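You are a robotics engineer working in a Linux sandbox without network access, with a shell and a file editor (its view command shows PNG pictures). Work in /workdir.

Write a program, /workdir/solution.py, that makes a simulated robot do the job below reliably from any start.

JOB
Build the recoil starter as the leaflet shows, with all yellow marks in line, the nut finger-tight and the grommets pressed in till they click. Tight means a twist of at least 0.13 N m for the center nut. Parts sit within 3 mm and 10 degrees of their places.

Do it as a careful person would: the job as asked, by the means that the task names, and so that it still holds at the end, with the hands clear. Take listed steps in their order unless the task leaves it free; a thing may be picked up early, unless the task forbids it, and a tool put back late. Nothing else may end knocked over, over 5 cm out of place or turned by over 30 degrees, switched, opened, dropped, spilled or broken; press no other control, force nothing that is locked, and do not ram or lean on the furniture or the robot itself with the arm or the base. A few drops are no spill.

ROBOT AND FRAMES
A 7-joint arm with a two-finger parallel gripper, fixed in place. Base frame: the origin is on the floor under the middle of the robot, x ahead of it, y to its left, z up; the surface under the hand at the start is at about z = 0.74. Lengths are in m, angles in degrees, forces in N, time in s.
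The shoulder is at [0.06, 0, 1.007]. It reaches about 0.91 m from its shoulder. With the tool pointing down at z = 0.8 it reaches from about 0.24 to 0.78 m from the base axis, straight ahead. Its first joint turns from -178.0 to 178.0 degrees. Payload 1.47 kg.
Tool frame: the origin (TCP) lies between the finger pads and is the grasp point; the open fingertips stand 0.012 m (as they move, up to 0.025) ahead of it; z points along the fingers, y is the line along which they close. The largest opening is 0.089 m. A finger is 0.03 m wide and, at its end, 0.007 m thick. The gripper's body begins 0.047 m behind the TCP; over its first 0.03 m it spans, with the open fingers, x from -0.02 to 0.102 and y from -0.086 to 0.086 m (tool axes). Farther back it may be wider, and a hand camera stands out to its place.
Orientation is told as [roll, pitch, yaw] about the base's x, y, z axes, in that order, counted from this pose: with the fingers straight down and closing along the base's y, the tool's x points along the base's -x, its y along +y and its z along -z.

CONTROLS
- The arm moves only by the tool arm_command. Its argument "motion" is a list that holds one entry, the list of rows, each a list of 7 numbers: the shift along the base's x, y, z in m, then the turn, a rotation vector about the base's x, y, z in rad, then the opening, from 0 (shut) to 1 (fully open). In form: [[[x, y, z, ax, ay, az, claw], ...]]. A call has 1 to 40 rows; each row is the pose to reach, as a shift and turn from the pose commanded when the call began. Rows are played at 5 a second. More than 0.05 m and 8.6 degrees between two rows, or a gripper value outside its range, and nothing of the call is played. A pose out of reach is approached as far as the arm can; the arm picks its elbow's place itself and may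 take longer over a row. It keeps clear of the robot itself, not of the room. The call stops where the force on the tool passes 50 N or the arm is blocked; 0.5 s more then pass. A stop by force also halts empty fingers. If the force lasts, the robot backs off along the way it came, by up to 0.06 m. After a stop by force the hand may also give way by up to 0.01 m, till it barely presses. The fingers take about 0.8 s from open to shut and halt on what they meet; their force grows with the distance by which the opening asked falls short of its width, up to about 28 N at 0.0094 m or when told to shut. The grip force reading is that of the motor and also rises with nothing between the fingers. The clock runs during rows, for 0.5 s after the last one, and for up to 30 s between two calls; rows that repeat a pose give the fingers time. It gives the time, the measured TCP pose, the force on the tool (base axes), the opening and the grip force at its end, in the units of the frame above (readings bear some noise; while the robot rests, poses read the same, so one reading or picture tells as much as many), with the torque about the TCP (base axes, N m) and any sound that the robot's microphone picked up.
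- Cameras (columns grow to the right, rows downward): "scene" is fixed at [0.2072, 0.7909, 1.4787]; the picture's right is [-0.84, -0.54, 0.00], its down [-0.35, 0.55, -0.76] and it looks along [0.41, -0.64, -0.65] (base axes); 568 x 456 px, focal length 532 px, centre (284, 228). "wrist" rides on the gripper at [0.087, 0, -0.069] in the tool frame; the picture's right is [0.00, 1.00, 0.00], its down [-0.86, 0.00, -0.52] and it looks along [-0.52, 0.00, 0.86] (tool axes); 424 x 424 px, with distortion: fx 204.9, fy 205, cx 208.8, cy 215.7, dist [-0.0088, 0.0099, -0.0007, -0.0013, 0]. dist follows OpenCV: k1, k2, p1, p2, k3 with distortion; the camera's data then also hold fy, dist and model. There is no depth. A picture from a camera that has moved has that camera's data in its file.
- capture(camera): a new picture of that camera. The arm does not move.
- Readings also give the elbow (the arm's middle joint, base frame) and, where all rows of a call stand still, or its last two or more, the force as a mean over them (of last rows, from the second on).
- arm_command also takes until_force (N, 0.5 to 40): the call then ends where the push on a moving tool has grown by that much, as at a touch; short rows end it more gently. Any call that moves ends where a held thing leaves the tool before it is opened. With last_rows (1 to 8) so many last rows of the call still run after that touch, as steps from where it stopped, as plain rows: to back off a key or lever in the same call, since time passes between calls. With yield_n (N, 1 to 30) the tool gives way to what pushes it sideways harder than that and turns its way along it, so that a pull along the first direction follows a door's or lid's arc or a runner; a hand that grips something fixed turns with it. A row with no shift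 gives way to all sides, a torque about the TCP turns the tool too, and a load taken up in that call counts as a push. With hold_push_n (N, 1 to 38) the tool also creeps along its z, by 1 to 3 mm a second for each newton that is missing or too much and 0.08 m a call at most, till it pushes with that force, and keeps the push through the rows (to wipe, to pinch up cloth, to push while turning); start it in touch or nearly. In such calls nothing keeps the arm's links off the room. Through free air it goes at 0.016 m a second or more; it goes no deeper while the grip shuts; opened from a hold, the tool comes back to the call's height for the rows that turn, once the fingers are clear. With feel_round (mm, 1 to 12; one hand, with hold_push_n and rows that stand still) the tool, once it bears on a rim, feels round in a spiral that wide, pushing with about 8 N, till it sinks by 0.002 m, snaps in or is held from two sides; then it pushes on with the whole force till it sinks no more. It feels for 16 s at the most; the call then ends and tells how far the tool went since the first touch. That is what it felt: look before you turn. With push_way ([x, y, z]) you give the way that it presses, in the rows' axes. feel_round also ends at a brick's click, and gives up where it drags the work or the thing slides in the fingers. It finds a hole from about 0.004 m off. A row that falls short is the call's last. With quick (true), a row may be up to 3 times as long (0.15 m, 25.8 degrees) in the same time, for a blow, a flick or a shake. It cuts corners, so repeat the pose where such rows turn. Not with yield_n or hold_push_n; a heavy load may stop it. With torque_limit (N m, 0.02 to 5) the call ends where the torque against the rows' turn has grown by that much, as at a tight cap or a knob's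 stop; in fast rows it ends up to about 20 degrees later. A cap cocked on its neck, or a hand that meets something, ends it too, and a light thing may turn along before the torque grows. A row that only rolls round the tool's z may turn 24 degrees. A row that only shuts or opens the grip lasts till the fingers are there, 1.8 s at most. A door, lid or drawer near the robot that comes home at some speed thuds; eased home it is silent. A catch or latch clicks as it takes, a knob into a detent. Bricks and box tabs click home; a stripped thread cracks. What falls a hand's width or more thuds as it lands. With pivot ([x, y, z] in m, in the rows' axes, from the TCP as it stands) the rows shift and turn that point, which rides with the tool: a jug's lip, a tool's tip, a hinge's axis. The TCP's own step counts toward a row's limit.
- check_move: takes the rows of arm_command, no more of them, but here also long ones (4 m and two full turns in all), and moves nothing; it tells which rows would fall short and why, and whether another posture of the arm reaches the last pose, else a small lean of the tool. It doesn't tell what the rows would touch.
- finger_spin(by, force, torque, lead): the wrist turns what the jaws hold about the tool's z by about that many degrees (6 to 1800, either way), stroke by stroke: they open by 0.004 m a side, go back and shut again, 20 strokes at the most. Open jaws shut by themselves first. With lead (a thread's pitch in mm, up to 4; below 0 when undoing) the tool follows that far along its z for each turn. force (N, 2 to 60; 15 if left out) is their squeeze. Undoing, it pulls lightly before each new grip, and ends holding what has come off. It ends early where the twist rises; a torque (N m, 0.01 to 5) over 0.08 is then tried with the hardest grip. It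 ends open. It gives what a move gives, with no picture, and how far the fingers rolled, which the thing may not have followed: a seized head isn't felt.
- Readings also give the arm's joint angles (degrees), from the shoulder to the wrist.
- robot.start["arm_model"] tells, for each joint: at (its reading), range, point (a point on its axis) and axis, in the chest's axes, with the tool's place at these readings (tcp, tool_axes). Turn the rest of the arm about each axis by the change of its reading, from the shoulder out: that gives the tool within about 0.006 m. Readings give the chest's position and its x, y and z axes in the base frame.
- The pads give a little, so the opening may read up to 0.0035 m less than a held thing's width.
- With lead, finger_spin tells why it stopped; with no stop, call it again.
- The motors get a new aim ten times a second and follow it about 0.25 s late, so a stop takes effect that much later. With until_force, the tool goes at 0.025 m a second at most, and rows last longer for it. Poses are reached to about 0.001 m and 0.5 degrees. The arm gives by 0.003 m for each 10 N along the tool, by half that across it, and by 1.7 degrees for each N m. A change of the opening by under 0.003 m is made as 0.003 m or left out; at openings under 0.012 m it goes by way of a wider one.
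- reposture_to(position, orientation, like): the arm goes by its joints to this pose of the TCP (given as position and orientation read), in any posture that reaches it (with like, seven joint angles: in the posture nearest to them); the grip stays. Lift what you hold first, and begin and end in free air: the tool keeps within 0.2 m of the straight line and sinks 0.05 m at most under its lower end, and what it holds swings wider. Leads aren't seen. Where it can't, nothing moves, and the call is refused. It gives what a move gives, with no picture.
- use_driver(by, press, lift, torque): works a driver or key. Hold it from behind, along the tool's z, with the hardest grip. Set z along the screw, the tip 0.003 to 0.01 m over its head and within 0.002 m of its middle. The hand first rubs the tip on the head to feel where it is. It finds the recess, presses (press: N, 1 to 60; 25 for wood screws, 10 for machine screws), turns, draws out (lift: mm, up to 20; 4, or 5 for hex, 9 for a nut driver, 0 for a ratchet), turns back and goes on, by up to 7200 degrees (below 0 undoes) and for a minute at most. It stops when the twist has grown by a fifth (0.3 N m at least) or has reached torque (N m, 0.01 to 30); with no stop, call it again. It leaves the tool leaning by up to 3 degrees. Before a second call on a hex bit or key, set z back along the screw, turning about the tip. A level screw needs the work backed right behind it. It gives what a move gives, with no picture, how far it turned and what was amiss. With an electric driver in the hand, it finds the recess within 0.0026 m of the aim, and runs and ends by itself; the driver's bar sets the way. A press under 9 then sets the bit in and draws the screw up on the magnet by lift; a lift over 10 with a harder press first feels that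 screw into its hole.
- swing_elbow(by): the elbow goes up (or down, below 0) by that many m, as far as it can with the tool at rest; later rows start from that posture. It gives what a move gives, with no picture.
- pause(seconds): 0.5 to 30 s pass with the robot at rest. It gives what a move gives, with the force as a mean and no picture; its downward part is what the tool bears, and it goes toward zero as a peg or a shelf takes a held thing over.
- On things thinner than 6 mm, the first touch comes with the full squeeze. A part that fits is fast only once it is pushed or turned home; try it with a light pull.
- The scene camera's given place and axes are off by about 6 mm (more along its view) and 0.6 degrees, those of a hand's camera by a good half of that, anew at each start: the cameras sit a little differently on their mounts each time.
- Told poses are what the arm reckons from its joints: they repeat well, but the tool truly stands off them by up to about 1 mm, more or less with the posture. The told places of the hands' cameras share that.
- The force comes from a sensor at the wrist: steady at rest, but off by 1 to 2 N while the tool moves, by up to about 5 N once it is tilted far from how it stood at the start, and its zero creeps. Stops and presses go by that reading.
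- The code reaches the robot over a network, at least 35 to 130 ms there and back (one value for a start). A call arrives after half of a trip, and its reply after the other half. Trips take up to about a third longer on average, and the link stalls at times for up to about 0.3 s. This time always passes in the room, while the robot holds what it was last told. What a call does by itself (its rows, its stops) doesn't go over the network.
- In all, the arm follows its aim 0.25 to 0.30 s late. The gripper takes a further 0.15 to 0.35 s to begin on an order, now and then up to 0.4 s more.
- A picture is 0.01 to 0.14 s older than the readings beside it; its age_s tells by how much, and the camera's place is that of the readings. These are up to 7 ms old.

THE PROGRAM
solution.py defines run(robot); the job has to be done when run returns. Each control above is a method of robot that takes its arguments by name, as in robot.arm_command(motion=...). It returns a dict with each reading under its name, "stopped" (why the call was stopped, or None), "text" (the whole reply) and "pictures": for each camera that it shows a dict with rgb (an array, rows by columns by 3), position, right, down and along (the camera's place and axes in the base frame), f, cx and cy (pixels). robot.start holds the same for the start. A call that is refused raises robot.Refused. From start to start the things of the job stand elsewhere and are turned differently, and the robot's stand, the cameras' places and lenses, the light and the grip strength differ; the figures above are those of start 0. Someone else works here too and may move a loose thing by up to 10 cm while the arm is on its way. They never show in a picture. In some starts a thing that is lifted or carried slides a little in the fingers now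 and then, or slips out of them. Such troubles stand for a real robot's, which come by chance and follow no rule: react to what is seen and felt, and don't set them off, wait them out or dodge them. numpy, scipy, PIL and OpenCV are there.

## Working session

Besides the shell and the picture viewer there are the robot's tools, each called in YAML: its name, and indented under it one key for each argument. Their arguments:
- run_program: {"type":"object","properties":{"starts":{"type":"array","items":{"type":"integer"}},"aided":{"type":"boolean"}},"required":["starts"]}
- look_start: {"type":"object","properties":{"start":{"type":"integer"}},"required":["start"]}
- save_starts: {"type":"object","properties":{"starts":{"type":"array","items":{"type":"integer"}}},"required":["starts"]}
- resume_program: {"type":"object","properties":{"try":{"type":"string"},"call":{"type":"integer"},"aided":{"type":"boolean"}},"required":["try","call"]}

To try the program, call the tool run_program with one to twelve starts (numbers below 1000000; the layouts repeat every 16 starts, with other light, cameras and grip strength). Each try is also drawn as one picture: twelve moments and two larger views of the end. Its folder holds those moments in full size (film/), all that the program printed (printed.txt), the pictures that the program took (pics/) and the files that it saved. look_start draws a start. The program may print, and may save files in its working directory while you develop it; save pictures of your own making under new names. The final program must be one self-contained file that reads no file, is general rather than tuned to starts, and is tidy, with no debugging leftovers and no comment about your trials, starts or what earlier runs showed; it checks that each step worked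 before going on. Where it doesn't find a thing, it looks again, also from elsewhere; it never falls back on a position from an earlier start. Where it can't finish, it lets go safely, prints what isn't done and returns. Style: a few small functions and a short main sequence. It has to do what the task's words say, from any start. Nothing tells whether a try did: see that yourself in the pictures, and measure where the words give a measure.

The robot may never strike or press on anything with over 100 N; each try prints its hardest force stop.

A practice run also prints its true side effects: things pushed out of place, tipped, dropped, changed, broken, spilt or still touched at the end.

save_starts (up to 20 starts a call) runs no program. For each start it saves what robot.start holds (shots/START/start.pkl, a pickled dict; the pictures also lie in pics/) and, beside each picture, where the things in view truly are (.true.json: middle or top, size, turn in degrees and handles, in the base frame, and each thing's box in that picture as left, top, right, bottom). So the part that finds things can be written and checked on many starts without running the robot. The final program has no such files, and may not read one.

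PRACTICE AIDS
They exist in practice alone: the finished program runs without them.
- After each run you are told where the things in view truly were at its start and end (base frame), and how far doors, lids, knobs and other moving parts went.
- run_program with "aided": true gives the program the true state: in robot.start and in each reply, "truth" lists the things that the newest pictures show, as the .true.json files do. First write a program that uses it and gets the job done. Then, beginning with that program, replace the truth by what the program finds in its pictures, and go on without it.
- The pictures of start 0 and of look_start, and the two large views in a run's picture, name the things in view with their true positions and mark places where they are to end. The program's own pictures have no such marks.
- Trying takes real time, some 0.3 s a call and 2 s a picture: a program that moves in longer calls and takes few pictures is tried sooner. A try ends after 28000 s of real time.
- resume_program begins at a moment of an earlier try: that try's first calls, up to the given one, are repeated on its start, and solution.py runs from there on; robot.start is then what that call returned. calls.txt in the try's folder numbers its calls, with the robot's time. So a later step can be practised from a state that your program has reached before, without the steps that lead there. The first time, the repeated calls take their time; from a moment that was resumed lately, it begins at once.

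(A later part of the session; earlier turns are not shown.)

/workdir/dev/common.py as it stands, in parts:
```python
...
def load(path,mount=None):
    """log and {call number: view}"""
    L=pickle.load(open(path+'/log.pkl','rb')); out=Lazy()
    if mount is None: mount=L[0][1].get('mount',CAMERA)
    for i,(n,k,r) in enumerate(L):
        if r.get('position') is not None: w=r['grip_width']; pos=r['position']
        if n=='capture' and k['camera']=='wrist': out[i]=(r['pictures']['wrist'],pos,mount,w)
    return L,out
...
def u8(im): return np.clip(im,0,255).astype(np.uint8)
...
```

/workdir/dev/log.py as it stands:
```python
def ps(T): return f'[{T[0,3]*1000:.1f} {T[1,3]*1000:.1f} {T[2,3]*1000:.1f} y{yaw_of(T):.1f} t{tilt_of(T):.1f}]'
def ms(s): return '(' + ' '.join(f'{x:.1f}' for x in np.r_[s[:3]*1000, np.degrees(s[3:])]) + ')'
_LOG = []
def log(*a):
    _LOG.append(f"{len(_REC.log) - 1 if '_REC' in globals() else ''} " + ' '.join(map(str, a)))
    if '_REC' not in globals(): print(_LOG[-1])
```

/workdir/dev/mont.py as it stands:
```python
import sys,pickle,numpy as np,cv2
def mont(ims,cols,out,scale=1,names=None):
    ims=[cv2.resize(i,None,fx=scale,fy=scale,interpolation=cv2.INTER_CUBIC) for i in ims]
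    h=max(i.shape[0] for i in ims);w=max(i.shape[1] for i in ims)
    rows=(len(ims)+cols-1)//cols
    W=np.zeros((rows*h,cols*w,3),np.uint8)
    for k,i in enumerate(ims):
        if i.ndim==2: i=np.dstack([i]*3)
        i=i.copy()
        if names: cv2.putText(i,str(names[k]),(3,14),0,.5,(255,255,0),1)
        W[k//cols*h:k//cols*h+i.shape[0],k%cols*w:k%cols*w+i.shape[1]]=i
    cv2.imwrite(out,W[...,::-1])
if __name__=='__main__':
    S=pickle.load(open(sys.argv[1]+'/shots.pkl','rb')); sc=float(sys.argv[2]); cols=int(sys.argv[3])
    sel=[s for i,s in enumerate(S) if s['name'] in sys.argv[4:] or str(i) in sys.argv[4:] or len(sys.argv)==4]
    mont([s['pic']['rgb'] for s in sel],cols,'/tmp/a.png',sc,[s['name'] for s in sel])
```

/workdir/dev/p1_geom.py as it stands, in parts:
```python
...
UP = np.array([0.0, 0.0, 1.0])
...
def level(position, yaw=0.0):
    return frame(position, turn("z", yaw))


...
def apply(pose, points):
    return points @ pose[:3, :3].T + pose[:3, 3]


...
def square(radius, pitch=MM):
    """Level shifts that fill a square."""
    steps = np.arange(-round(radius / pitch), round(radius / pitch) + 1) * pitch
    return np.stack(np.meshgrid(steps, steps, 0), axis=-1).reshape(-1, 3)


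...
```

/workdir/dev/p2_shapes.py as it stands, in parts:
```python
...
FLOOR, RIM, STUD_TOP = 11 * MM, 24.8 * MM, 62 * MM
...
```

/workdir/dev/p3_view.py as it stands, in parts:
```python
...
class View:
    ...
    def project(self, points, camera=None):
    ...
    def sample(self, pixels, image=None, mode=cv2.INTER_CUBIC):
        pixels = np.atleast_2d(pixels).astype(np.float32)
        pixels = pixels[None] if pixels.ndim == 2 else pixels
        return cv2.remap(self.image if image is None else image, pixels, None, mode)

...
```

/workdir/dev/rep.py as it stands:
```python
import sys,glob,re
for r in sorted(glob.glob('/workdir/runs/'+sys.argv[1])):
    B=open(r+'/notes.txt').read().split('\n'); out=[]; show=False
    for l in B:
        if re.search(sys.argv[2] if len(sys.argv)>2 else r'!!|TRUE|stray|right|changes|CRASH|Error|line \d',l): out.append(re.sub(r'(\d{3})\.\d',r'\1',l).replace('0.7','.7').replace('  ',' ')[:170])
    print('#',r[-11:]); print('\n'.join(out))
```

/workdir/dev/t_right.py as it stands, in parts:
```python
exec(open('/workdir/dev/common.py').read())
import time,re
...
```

```bash
cd /workdir; for s in 97 98 100; do python3 dev/rep.py "018_start$s" '.' | awk '/rope pulley/ && /==/ {exit} {print}' | cut -c1-170 | head -60; done
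```

```text
# 018_start97
15 cal [0.96, 0.97, 0.96, 0.94, 0.97, 0.97, 0.95] (1.9 0.4 -1.8 0.1 0.3 0.6) [639 199 750 y179 t0.0]
25 == spring cassette 42.1 [-12, -7, -18, 143, -8, 9, 6]
27  seen spring cassette [(0.88, '[717 2.7 738 y164 t0.0]')]
30  tri [717 2.7 739 y164 t0.0] 0.94 lean [717 2.7 739 y164 t0.8] 0.92
33  grip [717 2.7 764 y-15.9 t180] w 0.056 of 0.0560 (-0.0 0.3 0.1 -0.0 -0.1 -0.0)
37 !! lost [651 179 852 y-1.9 t179] 0.0445 None
40 !! the arm hook [651 180 882 y-1.9 t179] 0.0644 None
40 == spring cassette 7.7 [22, 33, -6, 85, 4, 62, 17]
48  TRUE [0.682, 0.014, .748]t169
48  changes [(.77, [716, 0, 745]), (0.53, [665, 30, 775]), (0.2, [665, -30, 763]), (0.1, [716, 60, 787])]
56  stray [689 16.0 756 y-5.0 t167] 0.55
56  mess [66, 50, 33, 25, 41, 56, 69, 75, 78, 88, 93, 94, 99, 91, 77, 67, 52, 39]
56  right [687 15.7 764 y155 t180] 57 -4.9
61  grip [687 15.7 764 y155 t180] w 0.0569 of 0.0566 (-0.1 -0.2 0.3 0.2 0.1 -0.2)
61  right -> [512 -209 782 y-25.0 t117] part [518 -212 777 y-149 t106]
65  right at (0.3 -0.3 -4.6 -0.2 -0.0 -0.1) 0.0563 [66, 80, -67, 146, 176, 50, -96] 
77  TRUE [0.539, -0.232, .748]t169
77  changes [(0.95, [540, -235, 745]), (0.88, [716, 1, 745]), (0.25, [683, 50, 805]), (0.25, [561, -179, 805])]
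85  stray [531 -233 756 y118 t170] 0.5
93  stray [531 -233 756 y110 t169] 0.5
101  stray [729 12.9 743 y119 t68.1] 0.0
109  stray [678 44.9 812 y-161 t60.9] 0.14
117  stray [562 -192 810 y110 t88.0] 0.08
117  right [534 -236 768 y-55.0 t145] 57 -2.9
122  grip [534 -236 768 y-55.0 t145] w 0.0556 of 0.0567 (0.2 -.7 0.8 -0.1 -0.1 -0.1)
122  right -> [503 -207 779 y-25.0 t117] part [515 -214 776 y9.1 t78.9]
125  right at (-0.2 -0.1 -5.5 -0.1 0.1 0.0) 0.0544 [-7, 49, -18, 148, -1, -78, 15] 
135  TRUE [0.527, -0.217, .771]t90
135  changes [(0.88, [716, 2, 745]), (0.69, [529, -226, 745]), (0.25, [679, 48, 805]), (0.18, [683, -48, 799])]
143  stray [516 -216 766 y-97.4 t88.5] 0.42
151  stray [708 1.4 748 y-56.3 t82.1] 0.0
159  stray [516 -216 766 y65.4 t88.1] 0.4
167  stray [685 45.6 808 y-56.9 t58.3] 0.1
175  stray [676 -58.0 819 y-137 t120] 0.08
175  right [523 -218 781 y-30.0 t180] 57 -5.9
180  grip [523 -218 781 y-30.0 t180] w 0.0572 of 0.0567 (-0.4 0.0 0.2 0.1 -0.1 0.0)
180  right -> [506 -207 767 y-25.0 t117] part [515 -213 754 y-32.5 t27.6]
183  right at (0.5 0.1 -0.8 -0.0 0.2 0.1) 0.0572 [-59, 57, 34, 147, 1, -78, -32] the force on the tool changed by
195  TRUE [0.519, -0.207, .75]t0
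195  changes [(0.88, [717, 2, 745]), (.78, [525, -216, 745]), (0.25, [678, 47, 805]), (0.18, [684, -48, 805])]
203  stray [521 -212 739 y2.4 t1.9] .77
207  tri [521 -212 739 y3.7 t0.0] .78 lean [521 -212 740 y4.8 t0.4] .79
210  grip [521 -212 764 y-176 t180] w 0.0553 of 0.0560 (1.1 -0.5 3.6 0.3 0.0 -0.0)
216  hand 0.0553 (0.0 0.0 0.8 -0.0 -0.0 -1.3) 0.69 (-0.1 -0.1 0.0 0.0 -0.0 4.8) .74
218  down (1.0 0.0 .7 -0.1 0.1 0.0) 0.0553 [-0.4, -0.4, 0.3] None
223  check (0.4 -0.0 -0.0 0.0 0.0 1.1) .76
# 018_start98
15 cal [0.96, 0.96, 0.94, 0.91, 0.96, 0.96, 0.95] (-0.8 .7 -0.9 0.0 -0.2 0.3) [640 199 751 y179 t0.0]
25 == spring cassette 40.6 [-12, -7, -18, 143, -7, 9, 5]
27  seen spring cassette [(0.83, '[724 29.5 739 y-176 t0.0]')]
30  tri [724 29.6 740 y-176 t0.0] 0.95 lean [724 29.6 740 y-176 t0.2] 0.94
33  grip [724 29.6 764 y3.7 t180] w 0.0561 of 0.0560 (-0.2 0.1 0.1 0.1 -0.1 0.2)
37 !! lost [676 140 852 y1.1 t180] 0.0446 None
40 !! the arm hook [677 141 882 y1.1 t180] 0.0644 None
40 == spring cassette 68.3 [16, 36, -5, 80, 3, 64, 10]
48  TRUE [.713, 0.069, .754]t9
48  changes [(0.84, [715, 72, 751]), (0.67, [731, 15, 745]), (0.33, [673, 30, 805]), (0.17, [664, 102, 805])]
56  stray [716 36.5 765 y146 t148] 0.21
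64  stray [717 75.1 744 y-29.4 t9.2] .74
67  tri [717 73.7 743 y-29.1 t0.0] 0.56 lean [717 74.9 744 y-29.2 t8.1] .76
70  tri [717 75.0 744 y-24.4 t8.1] .72 lean [717 75.1 744 y-24.7 t8.7] .7
73  grip [717 75.0 769 y85.9 t180] w 0.0561 of 0.0560 (0.2 -0.0 0.4 0.0 0.2 -0.0)
77  hand 0.0561 (0.0 0.0 .7 -0.0 -0.0 -0.9) .74 (-0.1 -0.0 0.0 0.0 -0.0 -2.7) 0.67
79  down (0.4 -0.4 3.3 0.1 0.1 -0.0) 0.0561 [-0.6, -0.1, 0.3] None
84  check (0.4 -0.4 -0.2 0.0 0.0 -5.9) .72
# 18_start100
15 cal [0.99, 0.98, 0.98, 0.87, 0.96, 0.93, 0.97] (7.5 0.5 -3.5 -0.1 -0.2 -0.6) [639 200 750 y-179 t0.0]
25 == spring cassette 40.9 [-11, -7, -19, 143, -7, 9, 5]
27  seen spring cassette [(0.88, '[749 33.7 739 y-179 t0.0]')]
30  tri [749 33.7 740 y-179 t0.0] 0.96 lean [749 33.7 740 y-179 t0.1] 0.96
33  grip [749 33.7 764 y.7 t180] w 0.0559 of 0.0560 (-0.3 -0.2 0.0 -0.2 -0.0 0.0)
37 !! lost [717 95.2 851 y.7 t179] 0.0444 None
40 !! the arm hook [717 94.5 882 y.7 t179] 0.0644 None
40 == spring cassette 67.6 [11, 44, -4, 68, 3, 68, 6]
48  TRUE [.747, 0.033, .75]t0
48  changes [(0.1, [753, 32, 745])]
56  stray [752 33.2 739 y6.4 t0.1] 0.83
58 !! the spring cassette can't be gripped as it lies [751 46.7 878 y62.8 t179] 0.0639 None
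58 == spring cassette 108 [5, 52, -3, 53, 4, 74, -61]
66  TRUE [.747, 0.033, .75]t0
66  changes [(0.09, [754, 33, 745])]
74  stray [752 33.1 739 y-4.4 t0.3] 0.83
76 !! the spring cassette can't be gripped as it lies [761 43.5 878 y62.7 t177] 0.0639 None
76 == spring cassette 148 [1, 55, 3, 50, 0, 74, -60]
84  TRUE [.747, 0.033, .75]t0
84  changes [(0.1, [754, 31, 745])]
92  stray [752 33.2 739 y-97.5 t0.3] 0.83
92  mess [62, 46, 28, 22, 45, 59, 69, 73, 79, 88, 94, 101, 106, 97, 83, 71, 55, 40]
92  right [756 27.1 765 y-60.0 t170] 56 -6.0
97  grip [756 27.1 765 y-60.0 t170] w 0.0541 of 0.0560 (-0.1 -0.1 0.2 0.0 -0.0 0.1)
97  right -> [526 -214 765 y-25.0 t170] part [520 -211 740 y-62.6 t0.2]
100  right at (1.1 0.4 -0.3 -0.1 -0.0 -0.2) 0.0541 [-6, 24, -17, 128, 18, 20, -12] the force on the tool changed by
110  TRUE [0.516, -0.215, .75]t0
110  changes [(0.87, [749, 33, 745]), (0.85, [524, -216, 745]), (0.25, [706, 73, 805]), (0.18, [698, 3, 805])]
118  stray [520 -211 739 y129 t0.2] 0.83
121  tri [520 -211 739 y130 t0.0] 0.87 lean [520 -211 739 y132 t0.1] 0.87
124  grip [520 -211 764 y-49.3 t180] w 0.0553 of 0.0560 (1.1 -0.2 3.7 0.0 0.1 0.2)
129  hand 0.0553 (0.0 0.0 -1.0 -0.0 -0.0 -12.1) .72 (0.1 -0.1 0.0 -0.0 0.0 -3.0) .74
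131  down (-0.2 0.2 -.7 0.0 0.0 -0.0) 0.0553 [-0.6, 0.3, 0.4] None
136  check (0.8 0.4 0.5 0.0 0.0 8.5) .76
136 !! the spring cassette is not in its seat [603 188 871 y19.1 t149] 0.0887 None
136 == spring cassette 285 [17, 14, 2, 131, -1, 4, 0]
144  TRUE [0.641, 0.194, .761]t0
144  changes [(0.94, [643, 199, 751]), (0.87, [749, 34, 745]), (0.31, [634, 141, 805]), (0.3, [601, 241, 805])]
152  stray [640 200 750 y-85.5 t0.3] .77
155  tri [640 201 751 y-85.6 t0.0] 0.8 lean [640 201 751 y-85.7 t0.1] 0.8
158  grip [640 201 775 y94.4 t180] w 0.0559 of 0.0560 (-0.6 .7 3.4 -0.0 0.4 0.0)
163  hand 0.0559 (0.0 0.0 0.1 -0.0 0.0 0.5) 0.81 (0.0 -0.2 0.0 0.0 0.0 -0.4) 0.82
165  down (0.4 0.5 30.1 0.2 0.1 -0.1) 0.044 [-0.1, 0.4, -0.2] None
166  felt (3.7 1.1 7.9 0.5 -0.2 -.7) 0.044 None None
167  felt (1.9 8.2 8.2 -0.3 0.0 -1.0) 0.0444 None None
167 !! lost [642 208 786 y-1.0 t179] 0.0444 None
170 !! the spring cassette left the fingers [642 208 812 y-1.0 t179] 0.0636 None
170 == spring cassette 384 [26, 39, -8, 89, 6, 53, 17]
178  TRUE [0.634, 0.201, .761]t0
178  changes [(0.94, [641, 201, 751]), (0.87, [749, 33, 745]), (0.29, [632, 143, 805]), (0.28, [599, 243, 805])]
186  stray [639 201 750 y160 t0.1] .74
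189  tri [639 201 750 y159 t0.0] .75 lean [639 201 750 y158 t0.2] .75
192  grip [639 201 774 y-20.1 t180] w 0.0541 of 0.0560 (0.2 0.0 0.0 0.0 -0.0 0.1)
196  hand 0.0536 (0.0 0.0 0.1 -0.0 0.0 -9.1) 0.8 (0.0 -0.1 0.0 -0.0 0.0 -5.4) .79
198  down (0.3 -0.0 -0.1 0.1 -0.3 0.1) 0.0536 [-0.1, 0.3, 0.2] None
203  check (0.5 -0.2 0.1 0.0 0.0 7.2) .77
203 !! the spring cassette is not in its seat [603 187 871 y19.3 t149] 0.0887 None
203 == spring cassette 449 [33, 14, -12, 130, 15, 5, -12]
211  TRUE [0.635, 0.197, .761]t0
```

```bash
cd /workdir; python3 dev/rep.py "018_start96" '.' | head -16 | cut -c1-200;  python3 dev/rep.py "018_start99" '!!|TRUE|right|grip|stray' | head -40 | cut -c1-200
```

```text
# 018_start96
15 cal [0.98, 0.98, 0.97, 0.93, 0.97, 0.96, 0.96] (3.0 -1.1 1.6 0.2 -0.3 -0.5) [640 199 750 y-179 t0.0]
25 == spring cassette 40.1 [-12, -7, -18, 143, -7, 9, 5]
27  seen spring cassette [(0.85, '[745 3.6 738 y166 t0.0]')]
30  tri [745 3.6 739 y166 t0.0] 0.95 lean [745 3.6 739 y166 t0.3] 0.94
33  grip [745 3.6 763 y-13.9 t180] w 0.0561 of 0.0560 (-0.3 0.1 0.2 0.2 -0.0 0.0)
37 !! lost [666 165 852 y-2.9 t179] 0.0446 None
40 !! the arm hook [666 165 882 y-2.9 t179] 0.0644 None
40 == spring cassette 68.3 [20, 35, -7, 82, 4, 62, 16]
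48  TRUE [0.67, -0.084, .764]t90
48  changes [(0.89, [745, 2, 745]), (0.65, [678, -84, 745]), (0.29, [703, 44, 805]), (0.28, [669, -25, 805])]
56  stray [728 4.2 763 y64.7 t134] 0.01
64  stray [676 -84.4 727 y-67.9 t75.5] 0.18
72  stray [691 44.3 808 y22.8 t59.4] 0.15
80  stray [671 -32.2 803 y144 t154] 0.12
82  seen spring cassette []
# 018_start99
33  grip [745 -5.1 764 y-6.2 t180] w 0.056 of 0.0560 (0.6 0.0 0.1 -0.1 0.0 -0.1)
37 !! lost [640 200 849 y-0.1 t179] 0.0444 None
40 !! the arm hook [641 200 879 y-0.1 t179] 0.0644 None
48  TRUE [0.653, 0.16, .761]t0
56  stray [747 -17.1 757 y-179 t121] 0.07
64  stray [658 160 750 y163 t0.2] 0.82
71 !! something is in the way of the fingers at the spring cassette [659 159 825 y-15.6 t179] 0.0629 None
79  TRUE [0.653, 0.16, .761]t0
87  stray [658 159 750 y129 t0.3] 0.82
94 !! something is in the way of the fingers at the spring cassette [658 159 826 y-52.4 t179] 0.0629 None
104  TRUE [0.653, 0.16, .761]t0
112  stray [658 159 750 y-76.3 t0.2] 0.82
112  right [657 158 773 y65.0 t180] 56 -6.0
118 !! something is in the way of the fingers at the spring cassette [657 158 833 y64.7 t179] 0.0631 None
126  TRUE [0.653, 0.16, .761]t0
134  stray [658 160 750 y57.5 t0.0] 0.81
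134  right [650 152 773 y45.0 t180] 56 -6.0
140 !! something is in the way of the fingers at the spring cassette [650 152 834 y44.9 t179] 0.0631 None
148  TRUE [0.653, 0.16, .761]t0
156  stray [658 159 750 y3.0 t0.3] 0.82
156  right [667 173 771 y75.0 t180] 65 -2.3
162 !! something is in the way of the fingers at the spring cassette [666 173 843 y74.9 t179] 0.0724 None
170  TRUE [0.653, 0.16, .761]t0
178  stray [658 159 750 y-90.5 t0.2] 0.81
178  right [669 153 771 y-10.0 t180] 66 -2.1
183  grip [669 153 771 y-10.0 t180] w 0.0564 of 0.0658 (-0.6 -6.0 2.9 -0.3 -0.1 -1.0)
185 !! the spring cassette was missed [669 153 802 y-10.3 t179] 0.0741 None
193  TRUE [0.638, 0.156, .761]t0
201  stray [644 155 751 y-81.8 t0.2] 0.82
201  right [633 146 772 y20.0 t180] 66 -2.2
206  grip [633 146 772 y20.0 t180] w 0.0592 of 0.0657 (-1.0 1.8 1.2 0.5 0.1 0.2)
208 !! the spring cassette was missed [633 146 801 y19.9 t179] 0.0741 None
216  TRUE [0.639, 0.156, .761]t0
224  stray [644 155 750 y157 t0.2] 0.81
224  right [637 163 773 y-50.0 t180] 56 -6.1
230 !! something is in the way of the fingers at the spring cassette [638 163 825 y-50.3 t179] 0.0631 None
238  TRUE [0.639, 0.156, .761]t0
246  stray [644 155 750 y74.1 t0.2] 0.82
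246  right [648 145 774 y-70.0 t180] 56 -6.0
```

```bash
cd /workdir; python3 dev/rep.py "018_start101" '.' | awk '/rope pulley/ {p=1} p' | grep -v -E 'seen|changes|mess' | awk '/starter pawl/ {q=1} /friction spring/ {q=0} !q' | head -75 | cut -c1-200; python3 dev/rep.py "018_start101" 'mirror'
```

```text
197 == rope pulley 423 [-4, -7, -26, 143, -12, 9, 9]
202  tri [686 447 741 y-172 t0.0] 0.93 lean [686 447 741 y-172 t0.0] 0.93
205  grip [689 449 783 y35.5 t163] w 0.0448 of 0.0454 (-0.0 -0.1 -0.0 0.0 0.0 -0.1)
209 !! lost [643 202 867 y27.6 t163] 0.0331 None
212 !! the arm hook [643 202 897 y27.6 t163] 0.0532 None
212 == rope pulley 453 [24, 22, -6, 106, 8, 36, -15]
220  TRUE [0.651, 0.266, .796]t17
228  stray [665 438 761 y49.8 t52.1] 0.08
236  stray [651 270 784 y-173 t16.7] 0.89
236  right [650 265 828 y75.0 t160] 45 -4.1
241  grip [650 265 828 y75.0 t160] w 0.0448 of 0.0454 (0.4 0.4 0.5 0.0 0.1 0.1)
241  right -> [529 -219 783 y-25.0 t176] part [522 -215 740 y87.1 t0.0]
244  right at (0.2 -0.5 0.4 -0.1 -0.5 0.0) 0.0448 [7, 27, -32, 120, 25, 35, -18] the force on the tool changed by
254  TRUE [0.523, -0.217, .752]t0
262  stray [523 -216 740 y86.9 t0.3] 0.81
265  tri [523 -216 740 y87.1 t0.0] 0.84 lean [523 -216 740 y87.1 t0.1] 0.85
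268  grip [523 -216 779 y-95.0 t180] w 0.0448 of 0.0454 (0.2 -0.5 -0.2 0.1 -0.0 -0.1)
272  hand 0.0448 (0.0 0.0 0.2 -0.0 0.0 1.1) 0.6 (-0.1 0.0 0.0 -0.0 0.0 -0.0) 0.6
274  down (.7 0.5 .7 -0.2 -0.2 0.1) 0.0448 [-0.3, -0.3, 0.9] None
279  check (0.4 0.5 -0.1 0.0 0.0 -0.8) .79
369 == friction spring 759 [10, -8, -41, 143, -19, 10, 14]
374  tri [555 500 748 y-0.0 t0.0] 1.0 lean [555 500 748 y0.0 t2.1] 1.0
377  grip [555 501 775 y115 t179] w 0.0205 of 0.0220 (-0.3 -0.1 0.2 0.1 -0.0 0.1)
381  hand 0.0205 (0.0 0.0 0.8 0.0 0.0 0.0) 0.54 (0.0 0.0 0.0 0.0 0.0 0.1) 0.52
383  down (0.4 0.5 0.9 0.2 0.0 0.0) 0.0205 [0.1, -0.2, 1.1] None
388  check (0.4 0.5 0.6 0.0 0.0 0.2) 0.92
396 == pawl retainer 803 [6, -8, -36, 143, -16, 10, 12]
401  tri [770 -131 741 y1.5 t0.0] 0.84 lean [770 -131 741 y1.5 t1.7] 0.84
404  grip [772 -131 770 y9.5 t175] w 0.0281 of 0.0290 (-0.1 0.3 0.0 0.1 0.1 0.1)
408 !! lost [678 148 857 y16.5 t174] 0.0167 None
411 !! the arm hook [678 148 887 y16.5 t174] 0.0369 None
411 == pawl retainer 831 [25, 33, -15, 86, 10, 56, -9]
419  TRUE [.719, 0.073, .751]t7
427  stray [763 -129 750 y-17.9 t35.8] 0.1
435  stray [719 74.5 746 y-165 t7.1] 0.9
438  tri [719 74.0 746 y-166 t0.0] 0.51 lean [719 74.7 746 y-166 t6.9] 0.83
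441  tri [719 74.6 746 y-166 t6.9] .79 lean [719 74.6 746 y-165 t7.3] 0.8
444  grip [719 74.6 774 y86.7 t180] w 0.0277 of 0.0290 (0.1 -0.3 0.1 0.3 0.2 -0.0)
448  hand 0.0277 (0.0 0.0 0.0 0.0 0.0 0.0) .72 (-0.0 0.0 0.0 -0.0 -0.0 -2.6) .75
450  down (0.6 -0.0 -0.4 0.1 -0.3 -0.1) 0.0277 [0.1, 0.4, 0.5] None
455  check (0.8 -0.1 -0.6 0.0 0.0 -.7) .74
463 == copper washer 943 [22, -10, -54, 142, -28, 11, 21]
468  tri [554 445 756 y0.1 t0.0] .79 lean [554 445 756 y-0.1 t0.9] 0.8
471  grip [554 445 777 y2.0 t180] w 0.022 of 0.0220 (0.1 0.1 0.1 0.3 -0.2 -0.1)
475  hand 0.022 (0.0 0.0 -0.5 0.0 0.0 0.0) 0.59 (0.2 0.1 0.0 -0.0 -0.0 -2.3) 0.66
477  down (0.1 -0.1 2.8 -0.2 -0.0 0.0) 0.022 [0.2, 0.3, 1.6] None
482  check (0.1 -0.3 -0.2 0.0 0.0 -0.1) 0.85
490 == center nut 985 [28, -11, -60, 142, -34, 12, 26]
495  tri [555 390 748 y0.8 t0.0] 0.95 lean [555 390 748 y0.5 t2.6] 0.95
498  grip [555 390 776 y120 t180] w 0.0167 of 0.0170 (-0.2 -0.4 0.3 -0.1 0.0 -0.0)
502  hand 0.0167 (0.0 0.0 0.6 0.0 -0.0 4.4) .75 (-0.1 0.1 0.0 0.0 0.0 1.2) 0.69
504  down (-0.3 0.2 8.1 0.1 -0.1 -0.0) 0.0167 [0.2, -0.2, 1.6] None
505  spin 1.8 1090 None None
506  spin -2.3 890 None None
507  spin -2.8 94.0 it turns too hard, or the strokes slip, at about 0.16 N m None
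509 !! the center nut did not come tight [639 199 857 y-96.8 t179] 0.0262 None
509 == center nut 1165 [31, 34, -16, 89, 11, 58, 109]
517  TRUE [0.64, 0.2, 0.808]t0
525  stray [639 200 802 y142 t2.0] 0.88
528  tri [640 200 802 y142 t0.0] 0.94 lean [639 200 802 y141 t2.8] 0.96
531  grip [640 200 830 y22.1 t180] w 0.0171 of 0.0170 (-0.4 0.1 0.4 0.0 0.0 0.1)
533  spin -0.0 11.0 the twist at the wrist rose to the torque asked for None
543 == mounting grommet 1233 [10, -8, -41, 143, -20, 10, 15]
548  tri [535 -44.6 746 y-0.0 t0.0] 1.0 lean [536 -44.7 746 y-0.1 t1.0] 1.0
551  grip [535 -44.6 781 y-5.4 t180] w 0.0179 of 0.0190 (-0.2 0.5 -0.0 -0.4 0.2 0.1)
555  hand 0.0179 (0.0 0.0 0.8 0.0 0.0 0.0) 0.9 (-0.0 0.1 0.0 0.0 -0.0 -0.2) 0.88
557  down (0.2 0.1 1.7 0.1 0.1 -0.0) 0.0186 [0.4, 0.3, 1.9] None
558  press (1.6 0.4 -1.4 0.6 -0.0 0.0) 0.0186 snap [-14.4, -3.5, 33.3]
568 == mounting grommet 1271 [8, -8, -39, 143, -19, 10, 14]
573  tri [535 -94.7 746 y-0.0 t0.0] 1.0 lean [535 -94.7 746 y-0.0 t0.9] 1.0
576  grip [535 -94.7 781 y-11.3 t180] w 0.0179 of 0.0190 (0.2 -0.1 0.3 0.0 -0.0 -0.0)
580 !! lost [733 200 823 y18.5 t179] 0.0076 None
583 !! the arm hook [732 200 853 y18.5 t179] 0.027 None
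583 == mounting grommet 1298 [24, 58, -16, 48, 14, 75, -7]
591  TRUE [0.535, 0.005, .755]t0 [0.594, 0.12, .777]t0 [0.804, 0.443, .749]t180
# 18_start101
292  mirror [0.68, 0.56]
320  mirror [.71, 0.58]
347  mirror [.72, 0.59]
```

```bash
cd /workdir; cat > /tmp/a.py <<'E'
exec(open('/workdir/dev/common.py').read())
L,V=load('runs/018_start101')
notes=open('runs/018_start101/notes.txt').read().split('\n'); print(notes[0])
import re
x,y,z,yaw=[float(t) for t in re.findall(r'\[(\d+\.\d) (\d+\.\d) (\d+\.\d) y(-?\d+\.\d)',notes[0])[0]]
H=level(np.array([x,y,z])/1000,yaw)
ks=list(V)[:7]; print(ks)
def rect(v,zz):
    g=square(0.135,0.0003).reshape(901,901,3)+zz*UP
    im=u8(v.sample(v.project(apply(H,g)))*1.2)
    for k in range(-120,121,20):
        p=int(450+k/0.3); c=(0,255,255) if k==0 else (0,160,0)
        cv2.line(im,(p,0),(p,900),c,1); cv2.line(im,(0,p),(900,p),c,1); cv2.putText(im,str(k),(p+2,12),0,.4,(255,255,0)); cv2.putText(im,str(k),(2,p-2),0,.4,(255,255,0))
    return im
cv2.imwrite('/tmp/a.png',np.hstack([rect(V[ks[0]],RIM),u8(cv2.resize(V[ks[4]].image[60:330,80:350],(901,901),interpolation=cv2.INTER_CUBIC))])[...,::-1])
E
timeout 100 python3 /tmp/a.py
```

```text
15 cal [0.98, 0.93, 0.94, 0.88, 0.93, 0.91, 0.94] (-1.7 -0.5 1.9 0.1 -0.5 0.4) [640.3 200.6 751.3 y179.9 t0.0]
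[3, 5, 7, 9, 11, 13, 15]
```

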